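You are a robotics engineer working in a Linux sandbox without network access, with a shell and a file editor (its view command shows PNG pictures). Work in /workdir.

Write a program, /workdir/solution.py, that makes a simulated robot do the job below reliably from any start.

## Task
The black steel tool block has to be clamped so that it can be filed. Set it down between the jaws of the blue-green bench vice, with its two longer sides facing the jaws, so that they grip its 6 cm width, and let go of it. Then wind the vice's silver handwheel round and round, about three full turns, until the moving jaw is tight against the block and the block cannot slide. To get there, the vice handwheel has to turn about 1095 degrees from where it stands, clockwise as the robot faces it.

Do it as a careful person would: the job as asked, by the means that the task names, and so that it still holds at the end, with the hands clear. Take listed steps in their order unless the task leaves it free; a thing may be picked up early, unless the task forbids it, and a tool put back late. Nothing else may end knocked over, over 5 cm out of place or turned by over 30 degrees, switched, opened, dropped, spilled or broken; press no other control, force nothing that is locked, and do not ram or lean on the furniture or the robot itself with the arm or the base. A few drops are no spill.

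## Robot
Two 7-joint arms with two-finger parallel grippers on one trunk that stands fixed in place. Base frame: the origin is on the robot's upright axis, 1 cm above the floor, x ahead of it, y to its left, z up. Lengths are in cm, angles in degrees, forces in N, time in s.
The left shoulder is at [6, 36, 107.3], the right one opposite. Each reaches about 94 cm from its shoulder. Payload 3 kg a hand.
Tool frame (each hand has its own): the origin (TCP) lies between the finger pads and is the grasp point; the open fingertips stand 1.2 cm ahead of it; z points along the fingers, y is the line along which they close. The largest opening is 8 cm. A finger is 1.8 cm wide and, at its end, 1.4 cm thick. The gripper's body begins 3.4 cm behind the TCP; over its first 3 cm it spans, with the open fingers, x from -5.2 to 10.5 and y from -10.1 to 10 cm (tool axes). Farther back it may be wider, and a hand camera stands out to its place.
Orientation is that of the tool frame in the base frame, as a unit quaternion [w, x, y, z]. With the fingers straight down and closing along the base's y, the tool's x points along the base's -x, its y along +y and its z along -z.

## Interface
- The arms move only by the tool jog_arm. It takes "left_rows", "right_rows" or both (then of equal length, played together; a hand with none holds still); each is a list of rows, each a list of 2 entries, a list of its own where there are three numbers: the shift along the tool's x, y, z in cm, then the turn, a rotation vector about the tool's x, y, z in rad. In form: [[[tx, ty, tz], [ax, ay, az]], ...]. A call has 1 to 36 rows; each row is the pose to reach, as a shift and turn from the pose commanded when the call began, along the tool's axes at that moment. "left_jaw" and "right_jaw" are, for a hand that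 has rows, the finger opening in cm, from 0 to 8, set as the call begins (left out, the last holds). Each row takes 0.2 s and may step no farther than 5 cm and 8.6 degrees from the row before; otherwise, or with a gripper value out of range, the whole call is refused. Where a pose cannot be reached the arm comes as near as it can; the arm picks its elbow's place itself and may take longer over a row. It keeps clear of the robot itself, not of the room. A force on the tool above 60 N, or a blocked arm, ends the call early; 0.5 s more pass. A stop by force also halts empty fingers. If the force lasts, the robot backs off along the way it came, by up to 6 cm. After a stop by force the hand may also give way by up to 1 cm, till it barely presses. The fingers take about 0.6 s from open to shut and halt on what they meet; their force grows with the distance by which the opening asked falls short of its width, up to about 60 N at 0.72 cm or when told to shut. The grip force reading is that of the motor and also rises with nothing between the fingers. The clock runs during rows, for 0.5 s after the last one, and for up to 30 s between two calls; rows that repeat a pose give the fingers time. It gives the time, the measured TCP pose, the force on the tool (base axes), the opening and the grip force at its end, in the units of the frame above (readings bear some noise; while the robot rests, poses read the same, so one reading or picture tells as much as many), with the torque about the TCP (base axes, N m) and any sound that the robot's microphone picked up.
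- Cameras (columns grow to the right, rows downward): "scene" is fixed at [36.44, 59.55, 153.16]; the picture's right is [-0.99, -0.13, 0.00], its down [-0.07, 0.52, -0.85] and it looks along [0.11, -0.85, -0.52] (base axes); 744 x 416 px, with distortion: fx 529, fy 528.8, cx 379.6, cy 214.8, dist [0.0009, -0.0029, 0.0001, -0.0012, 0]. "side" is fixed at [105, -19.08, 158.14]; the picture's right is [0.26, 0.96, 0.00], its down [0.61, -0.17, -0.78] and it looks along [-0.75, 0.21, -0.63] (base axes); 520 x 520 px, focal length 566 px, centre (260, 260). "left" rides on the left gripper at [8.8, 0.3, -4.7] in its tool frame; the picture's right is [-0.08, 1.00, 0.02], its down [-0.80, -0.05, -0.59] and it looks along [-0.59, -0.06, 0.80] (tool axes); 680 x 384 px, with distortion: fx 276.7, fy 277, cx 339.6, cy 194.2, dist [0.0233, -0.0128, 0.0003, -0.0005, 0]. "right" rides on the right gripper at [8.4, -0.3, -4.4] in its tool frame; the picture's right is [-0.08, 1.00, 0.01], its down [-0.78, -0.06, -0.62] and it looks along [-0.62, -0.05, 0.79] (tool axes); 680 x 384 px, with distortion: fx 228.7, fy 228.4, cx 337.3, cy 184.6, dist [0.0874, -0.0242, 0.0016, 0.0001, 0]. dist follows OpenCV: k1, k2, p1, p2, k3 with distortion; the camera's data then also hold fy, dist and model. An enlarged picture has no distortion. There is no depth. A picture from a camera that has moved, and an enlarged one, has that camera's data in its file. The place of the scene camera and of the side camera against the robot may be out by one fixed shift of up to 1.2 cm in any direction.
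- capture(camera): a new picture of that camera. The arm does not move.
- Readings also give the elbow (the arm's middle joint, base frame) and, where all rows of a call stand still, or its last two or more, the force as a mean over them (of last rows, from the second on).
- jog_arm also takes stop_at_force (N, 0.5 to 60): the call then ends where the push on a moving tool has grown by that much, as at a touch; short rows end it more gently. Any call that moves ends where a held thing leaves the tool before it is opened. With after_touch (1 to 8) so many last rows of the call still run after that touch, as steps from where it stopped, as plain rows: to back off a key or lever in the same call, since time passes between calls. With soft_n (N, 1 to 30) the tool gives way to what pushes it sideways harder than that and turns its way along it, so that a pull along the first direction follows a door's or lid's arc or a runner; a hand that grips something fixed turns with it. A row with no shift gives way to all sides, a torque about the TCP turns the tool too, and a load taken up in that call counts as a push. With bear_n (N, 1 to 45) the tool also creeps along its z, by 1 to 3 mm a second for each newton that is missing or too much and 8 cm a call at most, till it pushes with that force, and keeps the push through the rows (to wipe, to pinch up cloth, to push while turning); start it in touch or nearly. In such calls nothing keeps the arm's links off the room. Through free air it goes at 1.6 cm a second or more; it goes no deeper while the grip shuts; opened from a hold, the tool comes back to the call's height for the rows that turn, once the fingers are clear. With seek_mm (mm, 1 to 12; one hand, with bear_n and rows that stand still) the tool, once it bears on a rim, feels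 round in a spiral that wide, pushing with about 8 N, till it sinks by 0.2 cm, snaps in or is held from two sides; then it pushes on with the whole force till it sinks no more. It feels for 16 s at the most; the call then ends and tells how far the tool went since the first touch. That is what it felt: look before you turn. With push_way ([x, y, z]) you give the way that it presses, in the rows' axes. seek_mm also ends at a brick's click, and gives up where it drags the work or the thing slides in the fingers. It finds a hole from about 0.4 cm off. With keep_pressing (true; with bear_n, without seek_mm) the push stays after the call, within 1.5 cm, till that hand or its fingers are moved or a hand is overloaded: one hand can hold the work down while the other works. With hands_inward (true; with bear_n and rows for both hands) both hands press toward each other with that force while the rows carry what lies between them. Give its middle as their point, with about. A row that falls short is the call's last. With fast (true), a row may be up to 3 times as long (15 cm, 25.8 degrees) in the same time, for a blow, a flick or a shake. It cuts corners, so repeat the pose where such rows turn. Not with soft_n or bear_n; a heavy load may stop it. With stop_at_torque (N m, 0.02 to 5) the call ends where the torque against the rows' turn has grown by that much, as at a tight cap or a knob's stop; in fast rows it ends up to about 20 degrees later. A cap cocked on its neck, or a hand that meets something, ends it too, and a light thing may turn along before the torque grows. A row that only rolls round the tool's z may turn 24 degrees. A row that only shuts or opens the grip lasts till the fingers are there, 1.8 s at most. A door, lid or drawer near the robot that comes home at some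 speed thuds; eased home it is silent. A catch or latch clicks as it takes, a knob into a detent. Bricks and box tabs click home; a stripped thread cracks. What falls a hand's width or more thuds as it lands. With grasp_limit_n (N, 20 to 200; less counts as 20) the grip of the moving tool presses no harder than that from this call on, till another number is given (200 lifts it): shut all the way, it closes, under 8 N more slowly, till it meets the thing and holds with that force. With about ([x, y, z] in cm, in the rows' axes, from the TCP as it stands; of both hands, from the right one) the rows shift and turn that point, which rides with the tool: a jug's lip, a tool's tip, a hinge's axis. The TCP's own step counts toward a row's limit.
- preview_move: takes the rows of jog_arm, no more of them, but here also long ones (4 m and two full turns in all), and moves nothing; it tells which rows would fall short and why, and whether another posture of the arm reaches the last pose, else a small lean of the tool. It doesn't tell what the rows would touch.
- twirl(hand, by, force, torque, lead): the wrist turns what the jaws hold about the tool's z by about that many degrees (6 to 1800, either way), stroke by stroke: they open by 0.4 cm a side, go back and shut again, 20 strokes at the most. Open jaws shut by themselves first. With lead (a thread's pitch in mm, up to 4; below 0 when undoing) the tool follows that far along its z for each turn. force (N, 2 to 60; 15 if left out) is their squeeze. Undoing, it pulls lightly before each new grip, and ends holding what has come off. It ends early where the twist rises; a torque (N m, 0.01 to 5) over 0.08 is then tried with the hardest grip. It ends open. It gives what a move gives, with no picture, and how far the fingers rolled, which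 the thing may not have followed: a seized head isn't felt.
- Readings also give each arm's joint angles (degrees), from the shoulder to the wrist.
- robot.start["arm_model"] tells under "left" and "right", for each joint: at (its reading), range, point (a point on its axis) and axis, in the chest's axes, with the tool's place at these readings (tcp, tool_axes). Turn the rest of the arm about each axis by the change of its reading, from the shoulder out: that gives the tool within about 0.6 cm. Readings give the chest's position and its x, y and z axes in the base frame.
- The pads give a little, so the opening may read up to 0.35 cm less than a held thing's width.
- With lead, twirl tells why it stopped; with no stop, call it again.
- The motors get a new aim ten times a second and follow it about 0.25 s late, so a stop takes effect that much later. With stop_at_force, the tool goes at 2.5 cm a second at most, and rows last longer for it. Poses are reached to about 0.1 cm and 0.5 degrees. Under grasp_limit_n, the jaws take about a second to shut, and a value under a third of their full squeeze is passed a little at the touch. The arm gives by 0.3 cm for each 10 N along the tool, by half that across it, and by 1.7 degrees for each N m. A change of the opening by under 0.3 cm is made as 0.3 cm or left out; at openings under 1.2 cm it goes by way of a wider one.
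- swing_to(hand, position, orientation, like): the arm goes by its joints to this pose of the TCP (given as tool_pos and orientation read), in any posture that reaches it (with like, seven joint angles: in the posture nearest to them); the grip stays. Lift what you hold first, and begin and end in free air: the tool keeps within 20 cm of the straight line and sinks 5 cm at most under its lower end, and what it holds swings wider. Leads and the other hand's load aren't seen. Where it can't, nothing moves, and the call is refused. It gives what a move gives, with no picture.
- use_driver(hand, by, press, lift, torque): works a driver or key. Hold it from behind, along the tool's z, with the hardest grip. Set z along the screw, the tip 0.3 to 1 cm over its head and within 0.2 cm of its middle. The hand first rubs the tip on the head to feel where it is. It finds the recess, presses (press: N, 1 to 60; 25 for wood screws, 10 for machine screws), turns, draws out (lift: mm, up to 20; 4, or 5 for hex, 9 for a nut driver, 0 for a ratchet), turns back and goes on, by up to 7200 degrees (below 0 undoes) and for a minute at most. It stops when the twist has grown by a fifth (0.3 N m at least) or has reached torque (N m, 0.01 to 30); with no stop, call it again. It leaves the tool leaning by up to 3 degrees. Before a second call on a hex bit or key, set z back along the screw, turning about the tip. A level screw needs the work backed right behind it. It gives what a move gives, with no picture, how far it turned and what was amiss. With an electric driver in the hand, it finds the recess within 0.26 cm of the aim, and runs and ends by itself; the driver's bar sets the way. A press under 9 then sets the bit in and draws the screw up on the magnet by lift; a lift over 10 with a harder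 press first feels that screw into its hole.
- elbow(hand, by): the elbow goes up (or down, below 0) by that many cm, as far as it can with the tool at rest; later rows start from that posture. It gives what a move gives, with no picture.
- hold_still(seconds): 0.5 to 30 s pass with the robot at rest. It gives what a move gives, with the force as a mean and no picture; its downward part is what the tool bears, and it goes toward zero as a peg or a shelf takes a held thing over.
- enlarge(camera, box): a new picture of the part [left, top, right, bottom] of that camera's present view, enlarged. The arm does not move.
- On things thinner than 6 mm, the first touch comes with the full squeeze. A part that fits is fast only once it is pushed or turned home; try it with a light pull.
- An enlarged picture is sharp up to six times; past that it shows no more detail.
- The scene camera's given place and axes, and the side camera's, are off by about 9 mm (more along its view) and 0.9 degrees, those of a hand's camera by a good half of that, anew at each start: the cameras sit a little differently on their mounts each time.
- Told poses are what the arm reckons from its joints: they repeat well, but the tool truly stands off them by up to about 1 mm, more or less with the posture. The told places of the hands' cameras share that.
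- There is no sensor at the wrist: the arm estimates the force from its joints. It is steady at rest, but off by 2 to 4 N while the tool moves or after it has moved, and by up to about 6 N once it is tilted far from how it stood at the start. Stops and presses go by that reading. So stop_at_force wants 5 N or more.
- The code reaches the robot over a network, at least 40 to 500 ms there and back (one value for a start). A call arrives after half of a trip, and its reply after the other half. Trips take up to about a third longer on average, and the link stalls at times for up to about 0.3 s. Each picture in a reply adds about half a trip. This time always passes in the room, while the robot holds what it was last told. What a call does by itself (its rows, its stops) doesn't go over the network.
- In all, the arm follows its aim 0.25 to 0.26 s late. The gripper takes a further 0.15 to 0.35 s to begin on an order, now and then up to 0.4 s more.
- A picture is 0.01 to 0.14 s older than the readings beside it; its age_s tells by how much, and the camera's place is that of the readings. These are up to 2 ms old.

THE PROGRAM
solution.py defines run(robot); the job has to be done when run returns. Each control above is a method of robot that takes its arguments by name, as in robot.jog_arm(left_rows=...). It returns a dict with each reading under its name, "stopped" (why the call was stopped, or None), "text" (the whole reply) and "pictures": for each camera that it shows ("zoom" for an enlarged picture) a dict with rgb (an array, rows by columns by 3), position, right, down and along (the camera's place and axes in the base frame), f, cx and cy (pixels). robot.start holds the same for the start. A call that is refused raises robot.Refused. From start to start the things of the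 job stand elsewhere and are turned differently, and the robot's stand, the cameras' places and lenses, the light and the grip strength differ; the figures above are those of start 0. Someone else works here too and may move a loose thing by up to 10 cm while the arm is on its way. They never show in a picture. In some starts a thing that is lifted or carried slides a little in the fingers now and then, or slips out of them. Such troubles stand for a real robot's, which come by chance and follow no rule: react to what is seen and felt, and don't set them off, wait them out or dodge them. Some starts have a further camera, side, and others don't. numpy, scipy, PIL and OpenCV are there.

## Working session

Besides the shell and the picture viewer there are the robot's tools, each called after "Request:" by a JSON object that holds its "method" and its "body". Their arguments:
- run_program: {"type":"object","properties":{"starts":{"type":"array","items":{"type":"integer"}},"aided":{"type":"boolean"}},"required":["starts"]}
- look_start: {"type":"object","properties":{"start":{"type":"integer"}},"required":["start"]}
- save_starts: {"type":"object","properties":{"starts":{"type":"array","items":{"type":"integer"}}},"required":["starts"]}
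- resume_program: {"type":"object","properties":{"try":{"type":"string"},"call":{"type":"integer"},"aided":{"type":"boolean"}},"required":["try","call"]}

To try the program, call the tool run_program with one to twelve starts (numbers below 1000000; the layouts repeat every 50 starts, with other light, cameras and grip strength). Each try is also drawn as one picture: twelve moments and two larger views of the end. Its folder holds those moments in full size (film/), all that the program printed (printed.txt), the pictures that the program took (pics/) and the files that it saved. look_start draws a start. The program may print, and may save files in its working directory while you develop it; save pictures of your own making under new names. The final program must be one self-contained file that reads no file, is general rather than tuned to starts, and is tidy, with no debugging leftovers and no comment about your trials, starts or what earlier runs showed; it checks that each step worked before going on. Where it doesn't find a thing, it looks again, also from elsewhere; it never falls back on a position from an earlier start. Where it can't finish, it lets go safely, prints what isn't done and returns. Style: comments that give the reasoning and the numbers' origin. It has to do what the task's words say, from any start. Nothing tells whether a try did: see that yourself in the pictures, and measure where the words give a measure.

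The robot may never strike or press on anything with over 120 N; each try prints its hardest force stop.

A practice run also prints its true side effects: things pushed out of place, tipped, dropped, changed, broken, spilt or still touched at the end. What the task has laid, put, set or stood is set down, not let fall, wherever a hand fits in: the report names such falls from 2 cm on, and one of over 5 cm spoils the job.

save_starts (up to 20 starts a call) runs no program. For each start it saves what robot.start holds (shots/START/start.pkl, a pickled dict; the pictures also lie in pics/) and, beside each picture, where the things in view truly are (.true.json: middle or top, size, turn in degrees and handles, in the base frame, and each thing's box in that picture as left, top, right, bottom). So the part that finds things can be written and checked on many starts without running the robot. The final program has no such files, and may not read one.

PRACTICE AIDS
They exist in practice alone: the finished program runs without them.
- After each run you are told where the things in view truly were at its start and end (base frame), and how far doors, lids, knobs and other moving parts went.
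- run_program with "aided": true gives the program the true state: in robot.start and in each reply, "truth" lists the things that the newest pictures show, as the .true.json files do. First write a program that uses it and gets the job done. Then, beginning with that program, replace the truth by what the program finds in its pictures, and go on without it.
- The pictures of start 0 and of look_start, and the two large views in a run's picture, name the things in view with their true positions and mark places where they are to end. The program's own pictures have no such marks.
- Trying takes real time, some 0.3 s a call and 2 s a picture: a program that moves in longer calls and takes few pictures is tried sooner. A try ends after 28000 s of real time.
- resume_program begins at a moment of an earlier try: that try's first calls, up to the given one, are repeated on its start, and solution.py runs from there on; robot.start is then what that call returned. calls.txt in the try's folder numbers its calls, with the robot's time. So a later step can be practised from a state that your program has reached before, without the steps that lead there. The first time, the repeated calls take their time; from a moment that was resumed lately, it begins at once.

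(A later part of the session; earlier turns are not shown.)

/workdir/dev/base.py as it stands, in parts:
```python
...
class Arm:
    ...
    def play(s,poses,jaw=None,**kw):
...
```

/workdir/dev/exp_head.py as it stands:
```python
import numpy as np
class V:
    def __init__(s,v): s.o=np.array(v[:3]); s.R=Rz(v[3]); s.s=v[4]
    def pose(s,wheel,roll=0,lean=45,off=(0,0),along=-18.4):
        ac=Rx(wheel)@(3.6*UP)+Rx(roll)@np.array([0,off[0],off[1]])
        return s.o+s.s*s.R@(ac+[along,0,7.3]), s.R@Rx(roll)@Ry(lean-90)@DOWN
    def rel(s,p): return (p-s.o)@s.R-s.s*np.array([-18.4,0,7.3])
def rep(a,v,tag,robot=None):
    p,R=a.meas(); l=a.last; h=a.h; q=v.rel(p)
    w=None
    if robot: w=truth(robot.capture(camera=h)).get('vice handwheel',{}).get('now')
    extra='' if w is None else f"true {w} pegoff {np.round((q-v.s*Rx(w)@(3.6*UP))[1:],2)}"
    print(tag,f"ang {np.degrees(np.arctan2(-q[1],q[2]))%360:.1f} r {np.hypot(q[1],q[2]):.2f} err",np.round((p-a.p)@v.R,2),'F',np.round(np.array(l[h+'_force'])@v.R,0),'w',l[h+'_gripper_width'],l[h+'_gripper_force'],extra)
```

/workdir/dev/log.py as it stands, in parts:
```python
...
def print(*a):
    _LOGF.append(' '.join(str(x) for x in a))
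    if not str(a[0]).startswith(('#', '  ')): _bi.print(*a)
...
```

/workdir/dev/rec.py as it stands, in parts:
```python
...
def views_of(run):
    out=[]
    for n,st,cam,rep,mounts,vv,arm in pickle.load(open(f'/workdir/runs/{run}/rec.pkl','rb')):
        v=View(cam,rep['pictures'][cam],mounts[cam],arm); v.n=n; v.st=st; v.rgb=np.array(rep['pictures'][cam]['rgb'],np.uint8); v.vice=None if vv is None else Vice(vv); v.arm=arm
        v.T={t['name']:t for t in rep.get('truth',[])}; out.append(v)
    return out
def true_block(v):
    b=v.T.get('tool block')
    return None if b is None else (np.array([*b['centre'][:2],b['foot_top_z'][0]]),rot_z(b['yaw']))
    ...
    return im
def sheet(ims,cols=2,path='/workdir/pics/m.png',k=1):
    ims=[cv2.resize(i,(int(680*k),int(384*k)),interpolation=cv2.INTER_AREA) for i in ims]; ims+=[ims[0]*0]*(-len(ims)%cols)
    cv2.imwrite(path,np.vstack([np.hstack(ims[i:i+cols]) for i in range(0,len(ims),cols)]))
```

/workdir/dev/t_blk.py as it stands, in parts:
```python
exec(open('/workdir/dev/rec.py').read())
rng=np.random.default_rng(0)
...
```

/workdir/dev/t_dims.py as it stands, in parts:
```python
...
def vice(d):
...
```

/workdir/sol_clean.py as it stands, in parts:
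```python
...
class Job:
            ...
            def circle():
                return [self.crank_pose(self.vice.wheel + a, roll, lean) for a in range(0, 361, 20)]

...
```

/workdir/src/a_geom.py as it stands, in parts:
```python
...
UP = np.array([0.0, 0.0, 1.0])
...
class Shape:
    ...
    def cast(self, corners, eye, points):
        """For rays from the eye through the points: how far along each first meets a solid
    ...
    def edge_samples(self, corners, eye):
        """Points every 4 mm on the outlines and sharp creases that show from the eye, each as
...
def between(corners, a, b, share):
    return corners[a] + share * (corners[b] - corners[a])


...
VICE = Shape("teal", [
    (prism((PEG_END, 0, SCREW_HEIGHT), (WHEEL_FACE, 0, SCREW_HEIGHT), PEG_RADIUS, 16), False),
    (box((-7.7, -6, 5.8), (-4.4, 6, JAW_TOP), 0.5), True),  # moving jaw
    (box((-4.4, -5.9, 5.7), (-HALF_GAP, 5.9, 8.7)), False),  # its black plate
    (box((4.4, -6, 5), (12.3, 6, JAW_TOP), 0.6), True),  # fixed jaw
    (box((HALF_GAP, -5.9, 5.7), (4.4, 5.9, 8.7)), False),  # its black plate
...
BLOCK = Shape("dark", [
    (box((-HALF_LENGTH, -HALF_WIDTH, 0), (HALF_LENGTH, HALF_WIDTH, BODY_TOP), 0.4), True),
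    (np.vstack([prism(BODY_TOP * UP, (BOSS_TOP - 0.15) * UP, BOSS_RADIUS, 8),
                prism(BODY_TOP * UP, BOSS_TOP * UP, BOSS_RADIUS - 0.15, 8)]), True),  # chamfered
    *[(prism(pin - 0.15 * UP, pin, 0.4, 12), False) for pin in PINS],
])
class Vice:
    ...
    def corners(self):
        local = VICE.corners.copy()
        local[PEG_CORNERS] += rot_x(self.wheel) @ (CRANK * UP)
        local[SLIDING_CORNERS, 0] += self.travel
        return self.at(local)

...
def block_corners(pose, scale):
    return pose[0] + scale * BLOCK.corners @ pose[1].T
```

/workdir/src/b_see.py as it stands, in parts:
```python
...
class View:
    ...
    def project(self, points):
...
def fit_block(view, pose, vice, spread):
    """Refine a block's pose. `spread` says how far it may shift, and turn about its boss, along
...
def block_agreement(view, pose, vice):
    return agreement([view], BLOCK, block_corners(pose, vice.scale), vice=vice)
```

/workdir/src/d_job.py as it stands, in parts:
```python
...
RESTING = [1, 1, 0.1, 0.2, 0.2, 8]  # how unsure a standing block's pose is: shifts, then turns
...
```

Request:
{"method": "run_program", "body": {"starts": [7,31,1,17,19,36], "aided": true}}

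```text
start 7: the program ran to its end; ended at 260 s after 182 calls; force stops 0; side effects: none; picture: runs/014_start7/film.png
truly, at the start (base frame, cm): tool block middle [43.2, -42.6, 93.8], turned -30.0 degrees; vice jaws top [35.0, -66.3, 96.6], turned -139.0 degrees; vice handwheel middle [24.3, -54.0, 98.8], turned to -0.0 degrees (shut 0.0, open 360.0); vice jaw middle [30.9, -61.6, 98.4], slid to -0.0 (shut -1.6, open 2.7); wire brush middle [59.8, -55.4, 92.8], turned -173.0 degrees
truly, at the end (base frame, cm): tool block middle [35.5, -67.2, 99.8], turned 41.0 degrees; vice jaws top [35.0, -66.3, 96.6], turned -139.0 degrees; vice handwheel middle [24.2, -54.1, 98.8], turned to 1098.9 degrees (shut 0.0, open 360.0); vice jaw middle [32.2, -63.1, 98.4], slid to 1.96 (shut -1.6, open 2.7); wire brush middle [59.8, -55.4, 92.8], turned -173.0 degrees; oilstone middle [59.5, -40.2, 91.8], turned -147.0 degrees
truly, parts that move: vice handwheel turns from 0 (shut) to 360 (open) degrees: -0 at the start, -0 to 1099 on the way, 1098.9 at the end; vice jaw slides from -16 (shut) to 27 (open) mm: -0 at the start, -0 to 19.6 on the way, 19.6 at the end; finishing bench right drawer slides from 0 (shut) to 399 (open) mm: 0 at the start, 0 to 0 on the way, 0 at the end
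The block is clamped in the vice.

start 31: the program ran to its end; ended at 247 s after 127 calls; force stops 0; side effects: none; picture: runs/014_start31/film.png
truly, at the start (base frame, cm): tool block middle [75.2, 17.1, 90.3], turned -153.0 degrees; vice jaws top [74.0, -7.8, 93.0], turned -88.0 degrees; vice handwheel middle [58.3, -8.5, 95.1], turned to 0.0 degrees (shut 0.0, open 360.0); vice jaw middle [68.0, -8.0, 94.7], slid to 0.0 (shut -1.6, open 2.6); blast cabinet door middle [66.0, -58.2, 110.5], turned to 0.0 degrees (shut 0.0, open 110.0)
truly, at the end (base frame, cm): tool block middle [74.9, -7.9, 96.1], turned 92.0 degrees; vice jaws top [74.0, -7.8, 93.0], turned -88.0 degrees; vice handwheel middle [58.3, -8.6, 95.1], turned to 1099.1 degrees (shut 0.0, open 360.0); vice jaw middle [69.9, -8.0, 94.7], slid to 1.9 (shut -1.6, open 2.6); oilstone middle [65.0, 15.1, 88.3], turned -79.0 degrees; wire brush middle [85.7, 19.3, 89.3], turned -90.0 degrees; rusty hub middle [98.4, 1.6, 89.9], turned -169.0 degrees
truly, parts that move: vice handwheel turns from 0 (shut) to 360 (open) degrees: 0 at the start, 0 to 1099.2 on the way, 1099.1 at the end; vice jaw slides from -16 (shut) to 26 (open) mm: 0 at the start, 0 to 19 on the way, 19 at the end; blast cabinet door turns from 0 (shut) to 110 (open) degrees: 0 at the start, 0 to 0 on the way, 0 at the end; finishing bench right drawer slides from 0 (shut) to 385 (open) mm: 0 at the start, 0 to 0 on the way, 0 at the end; wire wheel brush turns from 0 (shut) to 360 (open) degrees: 0 at the start, 0 to 0 on the way, 0 at the end; wire wheel motor switch turns from 0 (shut) to 90 (open) degrees: -0 at the start, -0 to -0 on the way, -0 at the end
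The block is clamped in the vice.

start 1: the program ran to its end; ended at 564 s after 177 calls; force stops 0; side effects: none; picture: runs/014_start1/film.png
truly, at the start (base frame, cm): tool block middle [54.0, -3.2, 80.6], turned 145.0 degrees; vice jaws top [62.5, -20.2, 83.0], turned -93.0 degrees; vice handwheel middle [48.5, -19.3, 85.0], turned to 0.0 degrees (shut 0.0, open 360.0); blast cabinet door middle [50.9, -64.1, 98.6], turned to 0.0 degrees (shut 0.0, open 110.0); oilstone middle [60.2, 6.9, 78.9], turned -89.0 degrees; wire brush middle [67.1, 1.3, 79.7], turned -110.0 degrees; vice jaw middle [57.2, -19.9, 84.6], slid to 0.0 (shut -1.4, open 2.3)
truly, at the end (base frame, cm): tool block middle [62.6, -20.2, 85.8], turned 87.0 degrees; vice jaws top [62.5, -20.2, 83.0], turned -93.0 degrees; vice handwheel middle [48.5, -19.3, 85.0], turned to 0.0 degrees (shut 0.0, open 360.0); vice jaw middle [57.2, -19.9, 84.6], slid to 0.0 (shut -1.4, open 2.3); wire brush middle [67.1, 1.3, 79.7], turned -110.0 degrees; blast cabinet door middle [50.9, -64.1, 98.6], turned to 0.0 degrees (shut 0.0, open 110.0); oilstone middle [60.2, 6.9, 78.9], turned -89.0 degrees; rusty hub middle [86.7, -14.2, 80.3], turned 179.0 degrees; finishing bench right drawer middle [70.4, -3.1, 66.3], slid to 0.0 (shut 0.0, open 34.3); rusty hub middle [88.0, -5.1, 80.3], turned 55.0 degrees
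truly, parts that move: vice handwheel turns from 0 (shut) to 360 (open) degrees: 0 at the start, 0 to 0 on the way, 0 at the end; blast cabinet door turns from 0 (shut) to 110 (open) degrees: 0 at the start, 0 to 0 on the way, 0 at the end; vice jaw slides from -14 (shut) to 23 (open) mm: 0 at the start, 0 to 0 on the way, 0 at the end; finishing bench right drawer slides from 0 (shut) to 343 (open) mm: 0 at the start, 0 to 0 on the way, 0 at the end; wire wheel brush turns from 0 (shut) to 360 (open) degrees: -0 at the start, -0 to -0 on the way, -0 at the end
Looking again, since the block is not where it was.
Looking again, since the block is not where it was.
Looking again, since the block is not where it was.
Looking again, since the block is not where it was.
Looking again, since the block is not where it was.
Looking again, since the block is not where it was.
Looking again, since the block is not where it was.
Looking again, since the block is not where it was.
Looking again, since the block is not where it was.
Looking again, since the block is not where it was.
Looking again, since the block is not where it was.
Not done: the vice is not wound tight, because there were too many setbacks.

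start 17: the program ran to its end; ended at 323 s after 169 calls; force stops 0; side effects: none; picture: runs/014_start17/film.png
truly, at the start (base frame, cm): tool block middle [54.8, 1.9, 81.9], turned 123.0 degrees; vice jaws top [66.5, -8.7, 84.4], turned -87.0 degrees; vice handwheel middle [52.2, -9.4, 86.3], turned to -0.0 degrees (shut 0.0, open 360.0); blast cabinet door middle [59.6, -54.4, 100.2], turned to 0.0 degrees (shut 0.0, open 110.0); wire wheel brush middle [81.3, 39.0, 94.1], turned to 0.0 degrees (shut 0.0, open 360.0); oilstone middle [65.0, 12.4, 80.1], turned -100.0 degrees; wire brush middle [77.0, 11.7, 81.0], turned -91.0 degrees; vice jaw middle [61.1, -9.0, 86.0], slid to -0.0 (shut -1.4, open 2.3)
truly, at the end (base frame, cm): tool block middle [67.4, -8.7, 87.2], turned 93.0 degrees; vice jaws top [66.5, -8.7, 84.4], turned -87.0 degrees; vice handwheel middle [52.3, -9.6, 86.3], turned to 1101.5 degrees (shut 0.0, open 360.0); vice jaw middle [62.8, -8.9, 86.0], slid to 1.72 (shut -1.4, open 2.3); oilstone middle [65.0, 12.4, 80.1], turned -100.0 degrees; wire brush middle [77.0, 11.7, 81.0], turned -91.0 degrees; rusty hub middle [89.5, 1.0, 81.6], turned -173.0 degrees; rusty hub middle [89.5, 10.4, 81.6], turned 63.0 degrees; to blast tray middle [89.7, 10.4, 80.3], turned -88.0 degrees; blast cabinet door middle [59.6, -54.4, 100.2], turned to 0.0 degrees (shut 0.0, open 110.0); finishing bench right drawer middle [72.6, 9.5, 67.3], slid to 0.0 (shut 0.0, open 34.9)
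truly, parts that move: vice handwheel turns from 0 (shut) to 360 (open) degrees: -0 at the start, -0 to 1101.5 on the way, 1101.5 at the end; blast cabinet door turns from 0 (shut) to 110 (open) degrees: 0 at the start, 0 to 0 on the way, 0 at the end; wire wheel brush turns from 0 (shut) to 360 (open) degrees: 0 at the start, 0 to 0 on the way, 0 at the end; vice jaw slides from -14 (shut) to 23 (open) mm: -0 at the start, -0 to 17.2 on the way, 17.2 at the end; finishing bench right drawer slides from 0 (shut) to 349 (open) mm: 0 at the start, 0 to 0 on the way, 0 at the end
Looking again, since the block is not where it was.
Looking again, since the handwheel stuck before the jaw reached the block.
The block is clamped in the vice.

start 19: the program ran to its end; ended at 262 s after 132 calls; force stops 0; side effects: none; picture: runs/014_start19/film.png
truly, at the start (base frame, cm): tool block middle [67.6, -9.1, 82.8], turned 174.0 degrees; vice jaws top [69.3, -18.7, 85.3], turned -96.0 degrees; vice handwheel middle [55.0, -17.2, 87.2], turned to -0.0 degrees (shut 0.0, open 360.0); blast cabinet door middle [55.3, -63.3, 101.3], turned to 0.0 degrees (shut 0.0, open 110.0); oilstone middle [70.1, 9.7, 81.0], turned -118.0 degrees; wire wheel brush middle [91.5, 26.6, 95.1], turned to 0.0 degrees (shut 0.0, open 360.0); burred hub middle [68.4, 32.3, 82.5], turned 117.0 degrees; vice jaw middle [63.9, -18.1, 86.9], slid to -0.0 (shut -1.4, open 2.4); wire brush middle [83.8, 6.4, 81.8], turned -105.0 degrees
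truly, at the end (base frame, cm): tool block middle [70.2, -18.8, 88.1], turned 84.0 degrees; vice jaws top [69.3, -18.7, 85.3], turned -96.0 degrees; vice handwheel middle [55.0, -17.3, 87.2], turned to 1102.4 degrees (shut 0.0, open 360.0); vice jaw middle [65.6, -18.3, 86.9], slid to 1.74 (shut -1.4, open 2.4); oilstone middle [70.1, 9.7, 81.0], turned -118.0 degrees; wire brush middle [83.8, 6.4, 81.8], turned -105.0 degrees; rusty hub middle [94.2, -8.0, 82.5], turned 177.0 degrees
truly, parts that move: vice handwheel turns from 0 (shut) to 360 (open) degrees: -0 at the start, -0.6 to 1102.4 on the way, 1102.4 at the end; blast cabinet door turns from 0 (shut) to 110 (open) degrees: 0 at the start, 0 to 0 on the way, 0 at the end; wire wheel brush turns from 0 (shut) to 360 (open) degrees: 0 at the start, 0 to 0 on the way, 0 at the end; vice jaw slides from -14 (shut) to 24 (open) mm: -0 at the start, -0 to 17.4 on the way, 17.4 at the end; finishing bench right drawer slides from 0 (shut) to 353 (open) mm: 0 at the start, 0 to 0 on the way, 0 at the end
The block is clamped in the vice.

start 36: the program ran to its end; ended at 277 s after 160 calls; force stops 0; side effects: none; picture: runs/014_start36/film.png
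truly, at the start (base frame, cm): tool block middle [58.3, 2.1, 84.5], turned 26.0 degrees; vice jaws top [67.8, -8.0, 87.0], turned -89.0 degrees; vice handwheel middle [53.2, -8.2, 89.0], turned to 0.0 degrees (shut 0.0, open 360.0); blast cabinet door middle [59.1, -54.6, 103.3], turned to 0.0 degrees (shut 0.0, open 110.0); vice jaw middle [62.2, -8.1, 88.6], slid to 0.0 (shut -1.4, open 2.4); oilstone middle [64.6, 28.6, 82.7], turned -99.0 degrees; wire wheel brush middle [84.7, 40.4, 97.0], turned to 0.0 degrees (shut 0.0, open 360.0); wire brush middle [79.0, 22.1, 83.5], turned -126.0 degrees
truly, at the end (base frame, cm): tool block middle [68.7, -8.0, 89.9], turned 91.0 degrees; vice jaws top [67.8, -8.0, 87.0], turned -89.0 degrees; vice handwheel middle [53.2, -8.4, 89.0], turned to 1101.3 degrees (shut 0.0, open 360.0); vice jaw middle [64.0, -8.1, 88.6], slid to 1.77 (shut -1.4, open 2.4); rusty hub middle [90.0, 0.8, 84.2], turned -179.0 degrees; wire brush middle [79.0, 22.1, 83.5], turned -126.0 degrees; blast cabinet door middle [59.1, -54.6, 103.3], turned to 0.0 degrees (shut 0.0, open 110.0); rusty hub middle [91.1, 10.4, 84.2], turned 57.0 degrees; to blast tray middle [91.3, 10.4, 82.8], turned -95.0 degrees; finishing bench right drawer middle [74.8, 10.4, 69.5], slid to 0.0 (shut 0.0, open 35.8); oilstone middle [64.6, 28.6, 82.7], turned -99.0 degrees
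truly, parts that move: vice handwheel turns from 0 (shut) to 360 (open) degrees: 0 at the start, 0 to 1101.3 on the way, 1101.3 at the end; blast cabinet door turns from 0 (shut) to 110 (open) degrees: 0 at the start, 0 to 0 on the way, 0 at the end; vice jaw slides from -14 (shut) to 24 (open) mm: 0 at the start, 0 to 17.7 on the way, 17.7 at the end; wire wheel brush turns from 0 (shut) to 360 (open) degrees: 0 at the start, 0 to 0 on the way, 0 at the end; finishing bench right drawer slides from 0 (shut) to 358 (open) mm: 0 at the start, 0 to 0 on the way, 0 at the end
Looking again, since the handwheel stuck before the jaw reached the block.
The block is clamped in the vice.
```

```bash
cd /workdir && for s in 17 36; do echo == $s; grep -B4 "^Looking.*stuck" runs/014_start$s/log.txt | cut -c1-150;  grep -E "read_wheel|approach_wheel \[|^    sweep" runs/014_start$s/log.txt | tr -s ' ' | paste -sd'|' ; grep "survey<inspect.*TRUE" runs/014_start$s/log.txt | cut -c1-130 | sed -n '4p'; done; for s in 7 31 1 17 19 36; do echo $s $(grep block_agreement runs/014_start$s/log.txt | awk '{print $2}' | head -22); done
OMP_NUM_THREADS=1 python3 - <<'E'
exec(open('/workdir/dev/rec.py').read())
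ims=[]
for s in (1,17):
    for v in [v for v in views_of(f'014_start{s}') if 'inspect' in v.st][:3]:
        b=fit_block(v,true_block(v),v.vice,RESTING); print(s,v.n,round(block_agreement(v,b,v.vice),2),(b[0]-true_block(v)[0]).round(2), round(block_agreement(v,true_block(v),v.vice),2))
        c=v.project(b[0]+2*UP).astype(int); im=(255*(v.rgb[...,::-1]/255.)**.6).astype(np.uint8)
        im=cv2.resize(im[c[1]-50:c[1]+50,c[0]-50:c[0]+50],None,fx=4,fy=4,interpolation=cv2.INTER_CUBIC)
        cs=block_corners(b,v.vice.scale); pts=between(cs,*BLOCK.edge_samples(cs,v.eye)); pts=pts[VICE.cast(v.vice.corners(),v.eye,pts)[0]>.98]
        for p in v.project(pts): cv2.circle(im,tuple(int(x) for x in (p-c+50.5)*4),1,(0,255,0),-1)
        ims.append(im)
cv2.imwrite('/workdir/pics/m.png',np.vstack([np.hstack(ims[:3]),np.hstack(ims[3:])]))
E
```

```text
== 17
#97 t198.7 sweep<crank l n10 p[49.25, -11.42, 83.43] F[-2.4, 7.0, -2.5] w1.82/17.5 q[104, 52, -54, 120, -23, 7, 94] stopped in row 8 (left hand): the 
#98 t199.7 move<leave_wheel l n1 p[49.25, -11.43, 83.43] F[-2.1, 6.4, -2.6] w1.82/18.5 q[104, 52, -54, 120, -23, 7, 94]
#99 t201.6 grip<leave_wheel l n1 p[49.25, -11.42, 83.43] F[1.4, 3.1, -1.6] w4.52/0.1 q[104, 52, -54, 120, -23, 7, 94]
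#100 t204.8 move<leave_wheel l n12 p[49.28, -11.58, 94.49] F[0.7, 3.4, -2.7] w4.52/0.1 q[110, 37, -62, 123, -26, 16, 87]
Looking again, since the handwheel stuck before the jaw reached the block.
 read_wheel_and_jaw [66.63, -9.099, 78.848, 3.094, 0.943, -0.438, -0.033]| read_wheel_and_jaw [66.471, -8.769, 79.105, 2.922, 0.941, -0.274, -0.028]| approach_wheel ['left', 0, 45]| sweep 103.73| sweep 164.73| sweep 286.73| sweep 346.73| sweep 464.73| sweep 524.73| sweep 646.73| sweep 706.73| sweep 824.73| read_wheel_and_jaw [66.471, -8.771, 79.06, 2.915, 0.941, 147.162, 1.409]| approach_wheel ['left', 30, 45]| sweep 195.16| sweep 317.16| sweep 350.16| read_wheel_and_jaw [66.461, -8.777, 79.062, 2.901, 0.941, 21.068, 1.795]
#107 capture look<look_at<survey<inspect_vice left TRUE block [67.0, -8.7, 87.2] 93.0 0 wheel 866.9
== 36
#56 t116.1 sweep<crank l n10 p[50.05, -10.25, 85.98] F[0.6, 4.0, -1.7] w1.89/17.2 q[89, 37, -43, 118, -62, 14, 118] stopped in row 8 (left hand): the 
#57 t116.9 move<leave_wheel l n1 p[50.05, -10.26, 85.98] F[1.2, 3.5, -1.8] w1.89/17.9 q[89, 37, -43, 118, -62, 14, 118]
#58 t118.1 grip<leave_wheel l n1 p[50.03, -10.36, 86.11] F[1.6, 0.8, -1.5] w4.48/0.2 q[89, 37, -43, 118, -62, 15, 117]
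#59 t121.0 move<leave_wheel l n12 p[50.08, -10.41, 97.27] F[0.7, 0.2, -0.7] w4.48/0.1 q[89, 20, -42, 121, -58, 26, 103]
Looking again, since the handwheel stuck before the jaw reached the block.
 read_wheel_and_jaw [67.722, -8.263, 81.363, 0.771, 0.971, -0.135, -0.03]| read_wheel_and_jaw [67.785, -8.028, 81.451, 0.918, 0.965, 0.135, -0.027]| approach_wheel ['left', 0, 45]| sweep 103.14| read_wheel_and_jaw [67.781, -8.057, 81.516, 0.941, 0.965, 145.789, 0.2]| approach_wheel ['left', 30, 45]| sweep 194.79| sweep 314.79| sweep 376.79| sweep 487.79| sweep 548.79| sweep 675.79| sweep 737.79| sweep 849.79| sweep 911.79| sweep 1035.79| sweep 1073.79| read_wheel_and_jaw [67.739, -8.096, 81.46, 0.921, 0.964, 21.851, 1.803]
#66 capture look<look_at<survey<inspect_vice left TRUE block [67.7, -8.1, 89.9] 91.0 0 wheel 146.4
7 0.79 0.79 0.76 0.77 0.79 0.47 0.83 0.0 0.81 0.32
31 0.84 0.3 0.83 0.25 0.74 0.24 0.79 0.46 0.81 0.33
1 0.84 0.84 0.87 0.87 0.81 0.39 0.52 0.37 0.41 0.33 0.41 0.32 0.45 0.33 0.43 0.28 0.42 0.34 0.45 0.3 0.43 0.34
17 0.89 0.89 0.26 0.26 0.86 0.86 0.86 0.3 0.8 0.15 0.84 0.84 0.76 0.75 0.78 0.78
19 0.76 0.76 0.79 0.79 0.8 0.8 0.83 0.83 0.78 0.78
36 0.81 0.36 0.82 0.33 0.76 0.26 0.77 0.41 0.78 0.78 0.73 0.73
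1 37 0.4 [ 0.75 -0.07 -0.  ] 0.63
1 40 0.76 [-0.07 -0.02 -0.04] 0.63
1 43 0.52 [ 0.1  -0.1   0.01] 0.58
17 46 0.81 [-0.06 -0.04 -0.11] 0.63
17 49 0.81 [-0.11 -0.06 -0.11] 0.46
17 52 0.83 [-0.07 -0.05 -0.09] 0.51
```

View /workdir/pics/m.png

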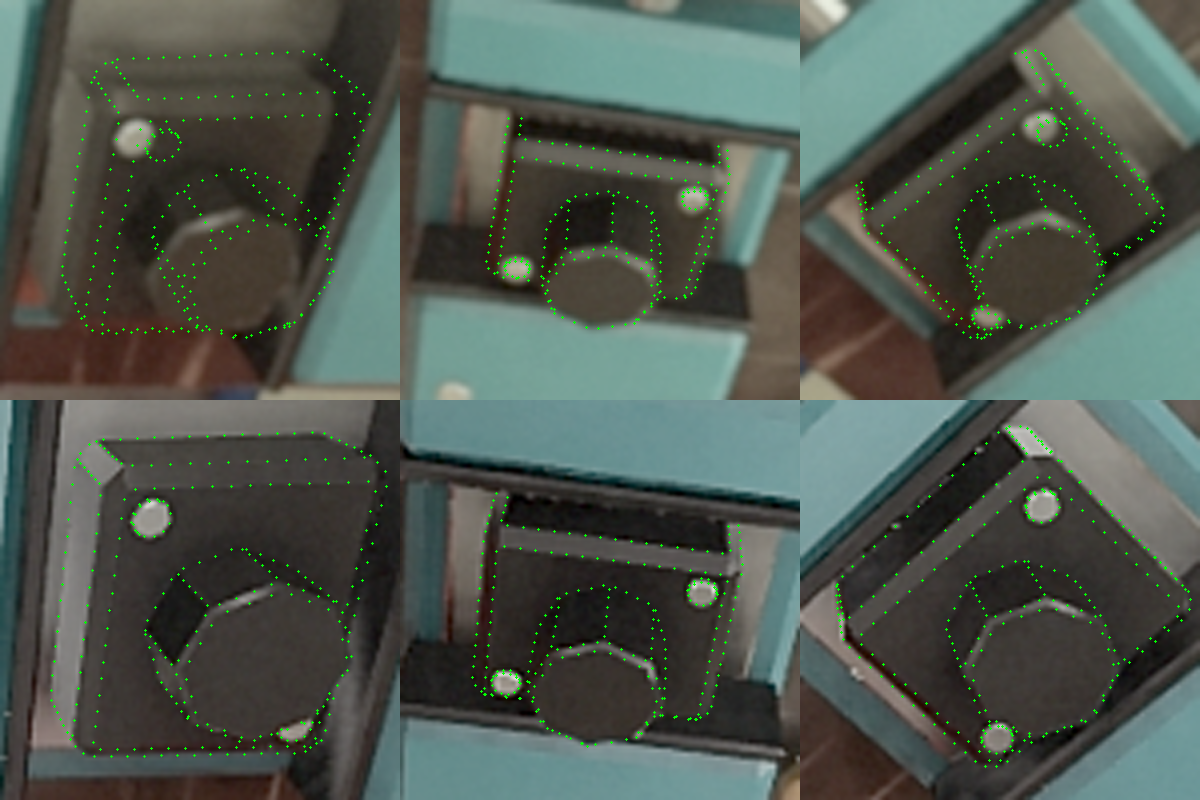

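```bash
cd /workdir && grep -E " sweep<" runs/014_start17/log.txt | cut -c1-125 | head -10;  grep -E "^#9[4-6] " runs/014_start17/log.txt | cut -c1-135; grep -E "^#5[2-5] " runs/014_start36/log.txt | cut -c1-135; cat dev/base.py dev/exp_head.py > solution.py; cat >> solution.py <<'E'
def run(robot):
    v=V([66.471, -8.769, 79.105, 2.922, 0.941]); a=Arm(robot,'left')
    P=lambda th: v.pose(th,off=(0,np.radians(135-th)))
    a.p,a.R=P(104.73)
    rep(a,v,'start',robot)
    for t in np.linspace(104.73,172,11)[1:]:
        a.play([P(t)],stop_at_force=35); rep(a,v,f'{t:.0f}',robot)
        if a.last['stopped']: break
    print(a.last['left_joint angles'])
E
```

```text
#61 t126.7 sweep<crank l n17 p[49.33, -12.74, 84.71] F[1.5, 7.9, 12.4] w1.86/18.6 q[84, 38, -35, 114, -60, 21, 117]
#65 t134.0 sweep<crank l n10 p[49.12, -10.25, 82.77] F[1.7, 3.8, 17.2] w1.82/18.7 q[94, 44, -47, 118, -55, 12, 118]
#69 t143.2 sweep<crank l n19 p[48.86, -6.4, 87.51] F[-3.0, 8.9, -11.8] w1.86/18.9 q[109, 44, -62, 130, -29, 5, 94]
#73 t150.3 sweep<crank l n10 p[49.12, -8.96, 89.58] F[0.6, 10.1, -9.0] w1.82/18.0 q[108, 42, -61, 126, -28, 10, 92]
#77 t159.2 sweep<crank l n18 p[49.3, -12.8, 84.68] F[-2.3, 7.9, 17.5] w1.86/19.4 q[103, 50, -54, 118, -24, 10, 94]
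#81 t166.4 sweep<crank l n10 p[49.11, -10.36, 82.52] F[-0.5, 1.9, 10.9] w1.86/17.8 q[104, 53, -55, 122, -24, 5, 96]
#85 t175.3 sweep<crank l n19 p[48.91, -6.37, 87.46] F[1.2, 8.1, -12.8] w1.86/19.4 q[109, 44, -62, 130, -29, 5, 93]
#89 t182.5 sweep<crank l n10 p[49.17, -8.94, 89.69] F[0.3, 11.3, -5.8] w1.82/18.3 q[108, 42, -61, 126, -28, 10, 91]
#93 t191.7 sweep<crank l n18 p[49.34, -12.74, 84.65] F[2.9, 7.8, 10.7] w1.86/20.2 q[103, 50, -54, 118, -23, 10, 93]
#97 t198.7 sweep<crank l n10 p[49.25, -11.42, 83.43] F[-2.4, 7.0, -2.5] w1.82/17.5 q[104, 52, -54, 120, -23, 7, 94] stopped i
#94 t193.2 grip_peg<crank l n1 p[49.28, -12.78, 84.57] F[3.4, 4.3, -3.2] w3.08/0.0 q[103, 50, -54, 118, -23, 10, 93]
#95 t194.2 move<grip_peg<crank l n1 p[49.3, -13.01, 85.54] F[3.1, 5.5, -2.6] w3.08/0.1 q[103, 49, -54, 118, -24, 11, 92]
#96 t196.2 grip<grip_peg<crank l n1 p[49.33, -12.73, 85.54] F[0.4, 10.3, -2.1] w1.86/19.5 q[104, 49, -54, 119, -24, 11, 93]
#52 t110.2 sweep<crank l n16 p[50.11, -11.6, 87.28] F[1.8, 2.7, 14.0] w1.93/20.0 q[81, 33, -33, 116, -66, 21, 117]
#53 t111.5 grip_peg<crank l n1 p[50.11, -11.59, 87.26] F[0.8, 0.8, 0.5] w3.11/0.0 q[81, 33, -33, 116, -67, 21, 117]
#54 t112.3 move<grip_peg<crank l n1 p[50.09, -11.72, 88.26] F[0.4, 1.5, -1.3] w3.11/0.1 q[81, 32, -33, 116, -66, 22, 116]
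#55 t113.9 grip<grip_peg<crank l n1 p[50.06, -11.59, 88.27] F[-0.3, 3.6, -1.1] w1.91/18.9 q[81, 32, -33, 116, -66, 22, 116]
```

Request:
{"method": "resume_program", "body": {"try": "014_start17", "call": 96, "aided": true}}

```text
start 17: the program ran to its end; ended at 212 s after 21 calls; force stops 0; side effects: vice screw is still touched; picture: runs/015_start17/film.png
truly, at the start (base frame, cm): tool block middle [54.8, 1.9, 81.9], turned 123.0 degrees; vice jaws top [66.5, -8.7, 84.4], turned -87.0 degrees; vice handwheel middle [52.2, -9.4, 86.3], turned to -0.0 degrees (shut 0.0, open 360.0); blast cabinet door middle [59.6, -54.4, 100.2], turned to 0.0 degrees (shut 0.0, open 110.0); wire wheel brush middle [81.3, 39.0, 94.1], turned to 0.0 degrees (shut 0.0, open 360.0); oilstone middle [65.0, 12.4, 80.1], turned -100.0 degrees; wire brush middle [77.0, 11.7, 81.0], turned -91.0 degrees; vice jaw middle [61.1, -9.0, 86.0], slid to -0.0 (shut -1.4, open 2.3)
truly, at the end (base frame, cm): tool block middle [67.0, -8.7, 87.2], turned 93.0 degrees; vice jaws top [66.5, -8.7, 84.4], turned -87.0 degrees; vice handwheel middle [52.3, -9.5, 85.6], turned to 886.6 degrees (shut 0.0, open 360.0); vice jaw middle [62.4, -8.9, 86.0], slid to 1.39 (shut -1.4, open 2.3); oilstone middle [65.0, 12.4, 80.1], turned -100.0 degrees; wire brush middle [77.0, 11.7, 81.0], turned -91.0 degrees; finishing bench right drawer middle [72.6, 9.5, 67.3], slid to 0.0 (shut 0.0, open 34.9); rusty hub middle [89.5, 1.0, 81.6], turned -173.0 degrees; blast cabinet door middle [59.6, -54.4, 100.2], turned to 0.0 degrees (shut 0.0, open 110.0)
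truly, parts that move: vice handwheel turns from 0 (shut) to 360 (open) degrees: -0 at the start, -0 to 886.6 on the way, 886.6 at the end; blast cabinet door turns from 0 (shut) to 110 (open) degrees: 0 at the start, 0 to 0 on the way, 0 at the end; wire wheel brush turns from 0 (shut) to 360 (open) degrees: 0 at the start, 0 to 0 on the way, 0 at the end; vice jaw slides from -14 (shut) to 23 (open) mm: -0 at the start, -0 to 13.9 on the way, 13.9 at the end; finishing bench right drawer slides from 0 (shut) to 349 (open) mm: 0 at the start, 0 to 0 on the way, 0 at the end
start ang 98.2 r 3.11 err [-0.05  0.2  -0.08] F [ 1. 10. -2.] w 1.86 19.2 true 831.9 pegoff [0.06 0.82]
111 ang 98.4 r 3.11 err [-0.05  0.07  0.4 ] F [-0. 10.  8.] w 1.86 19.2 true 832.2 pegoff [0.06 0.83]
118 ang 105.0 r 3.08 err [-0.03  0.02  0.53] F [-0. 10. 10.] w 1.86 18.9 true 838.1 pegoff [0.02 0.8 ]
125 ang 114.6 r 3.01 err [-0.03  0.04  0.52] F [ 3.  9. 11.] w 1.82 19.3 true 844.1 pegoff [0.06 0.64]
132 ang 120.2 r 3.01 err [-0.01 -0.07  0.68] F [ 1.  9. 16.] w 1.86 19.5 true 848.3 pegoff [0.06 0.59]
138 ang 129.4 r 3.03 err [-0.03 -0.09  0.66] F [ 2.  8. 16.] w 1.86 19.5 true 854.8 pegoff [0.06 0.46]
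145 ang 140.0 r 3.08 err [-0.04 -0.04  0.59] F [ 2.  7. 13.] w 1.86 18.9 true 862.9 pegoff [0.06 0.35]
152 ang 144.9 r 3.11 err [-0.06 -0.19  0.72] F [ 3.  3. 16.] w 1.82 18.4 true 866.9 pegoff [0.06 0.29]
159 ang 151.4 r 3.17 err [-0.06 -0.28  0.76] F [ 2.  1. 14.] w 1.86 19.0 true 872.4 pegoff [0.05 0.22]
165 ang 158.8 r 3.25 err [-0.1  -0.31  0.74] F [ 1.  1. 15.] w 1.86 19.1 true 878.8 pegoff [0.05 0.12]
172 ang 167.2 r 3.36 err [-0.12 -0.27  0.69] F [ 2.  1. 13.] w 1.86 18.5 true 886.5 pegoff [0.05 0.02]
[104.2, 52.8, -55.1, 122.0, -23.1, 4.7, 95.2]
```

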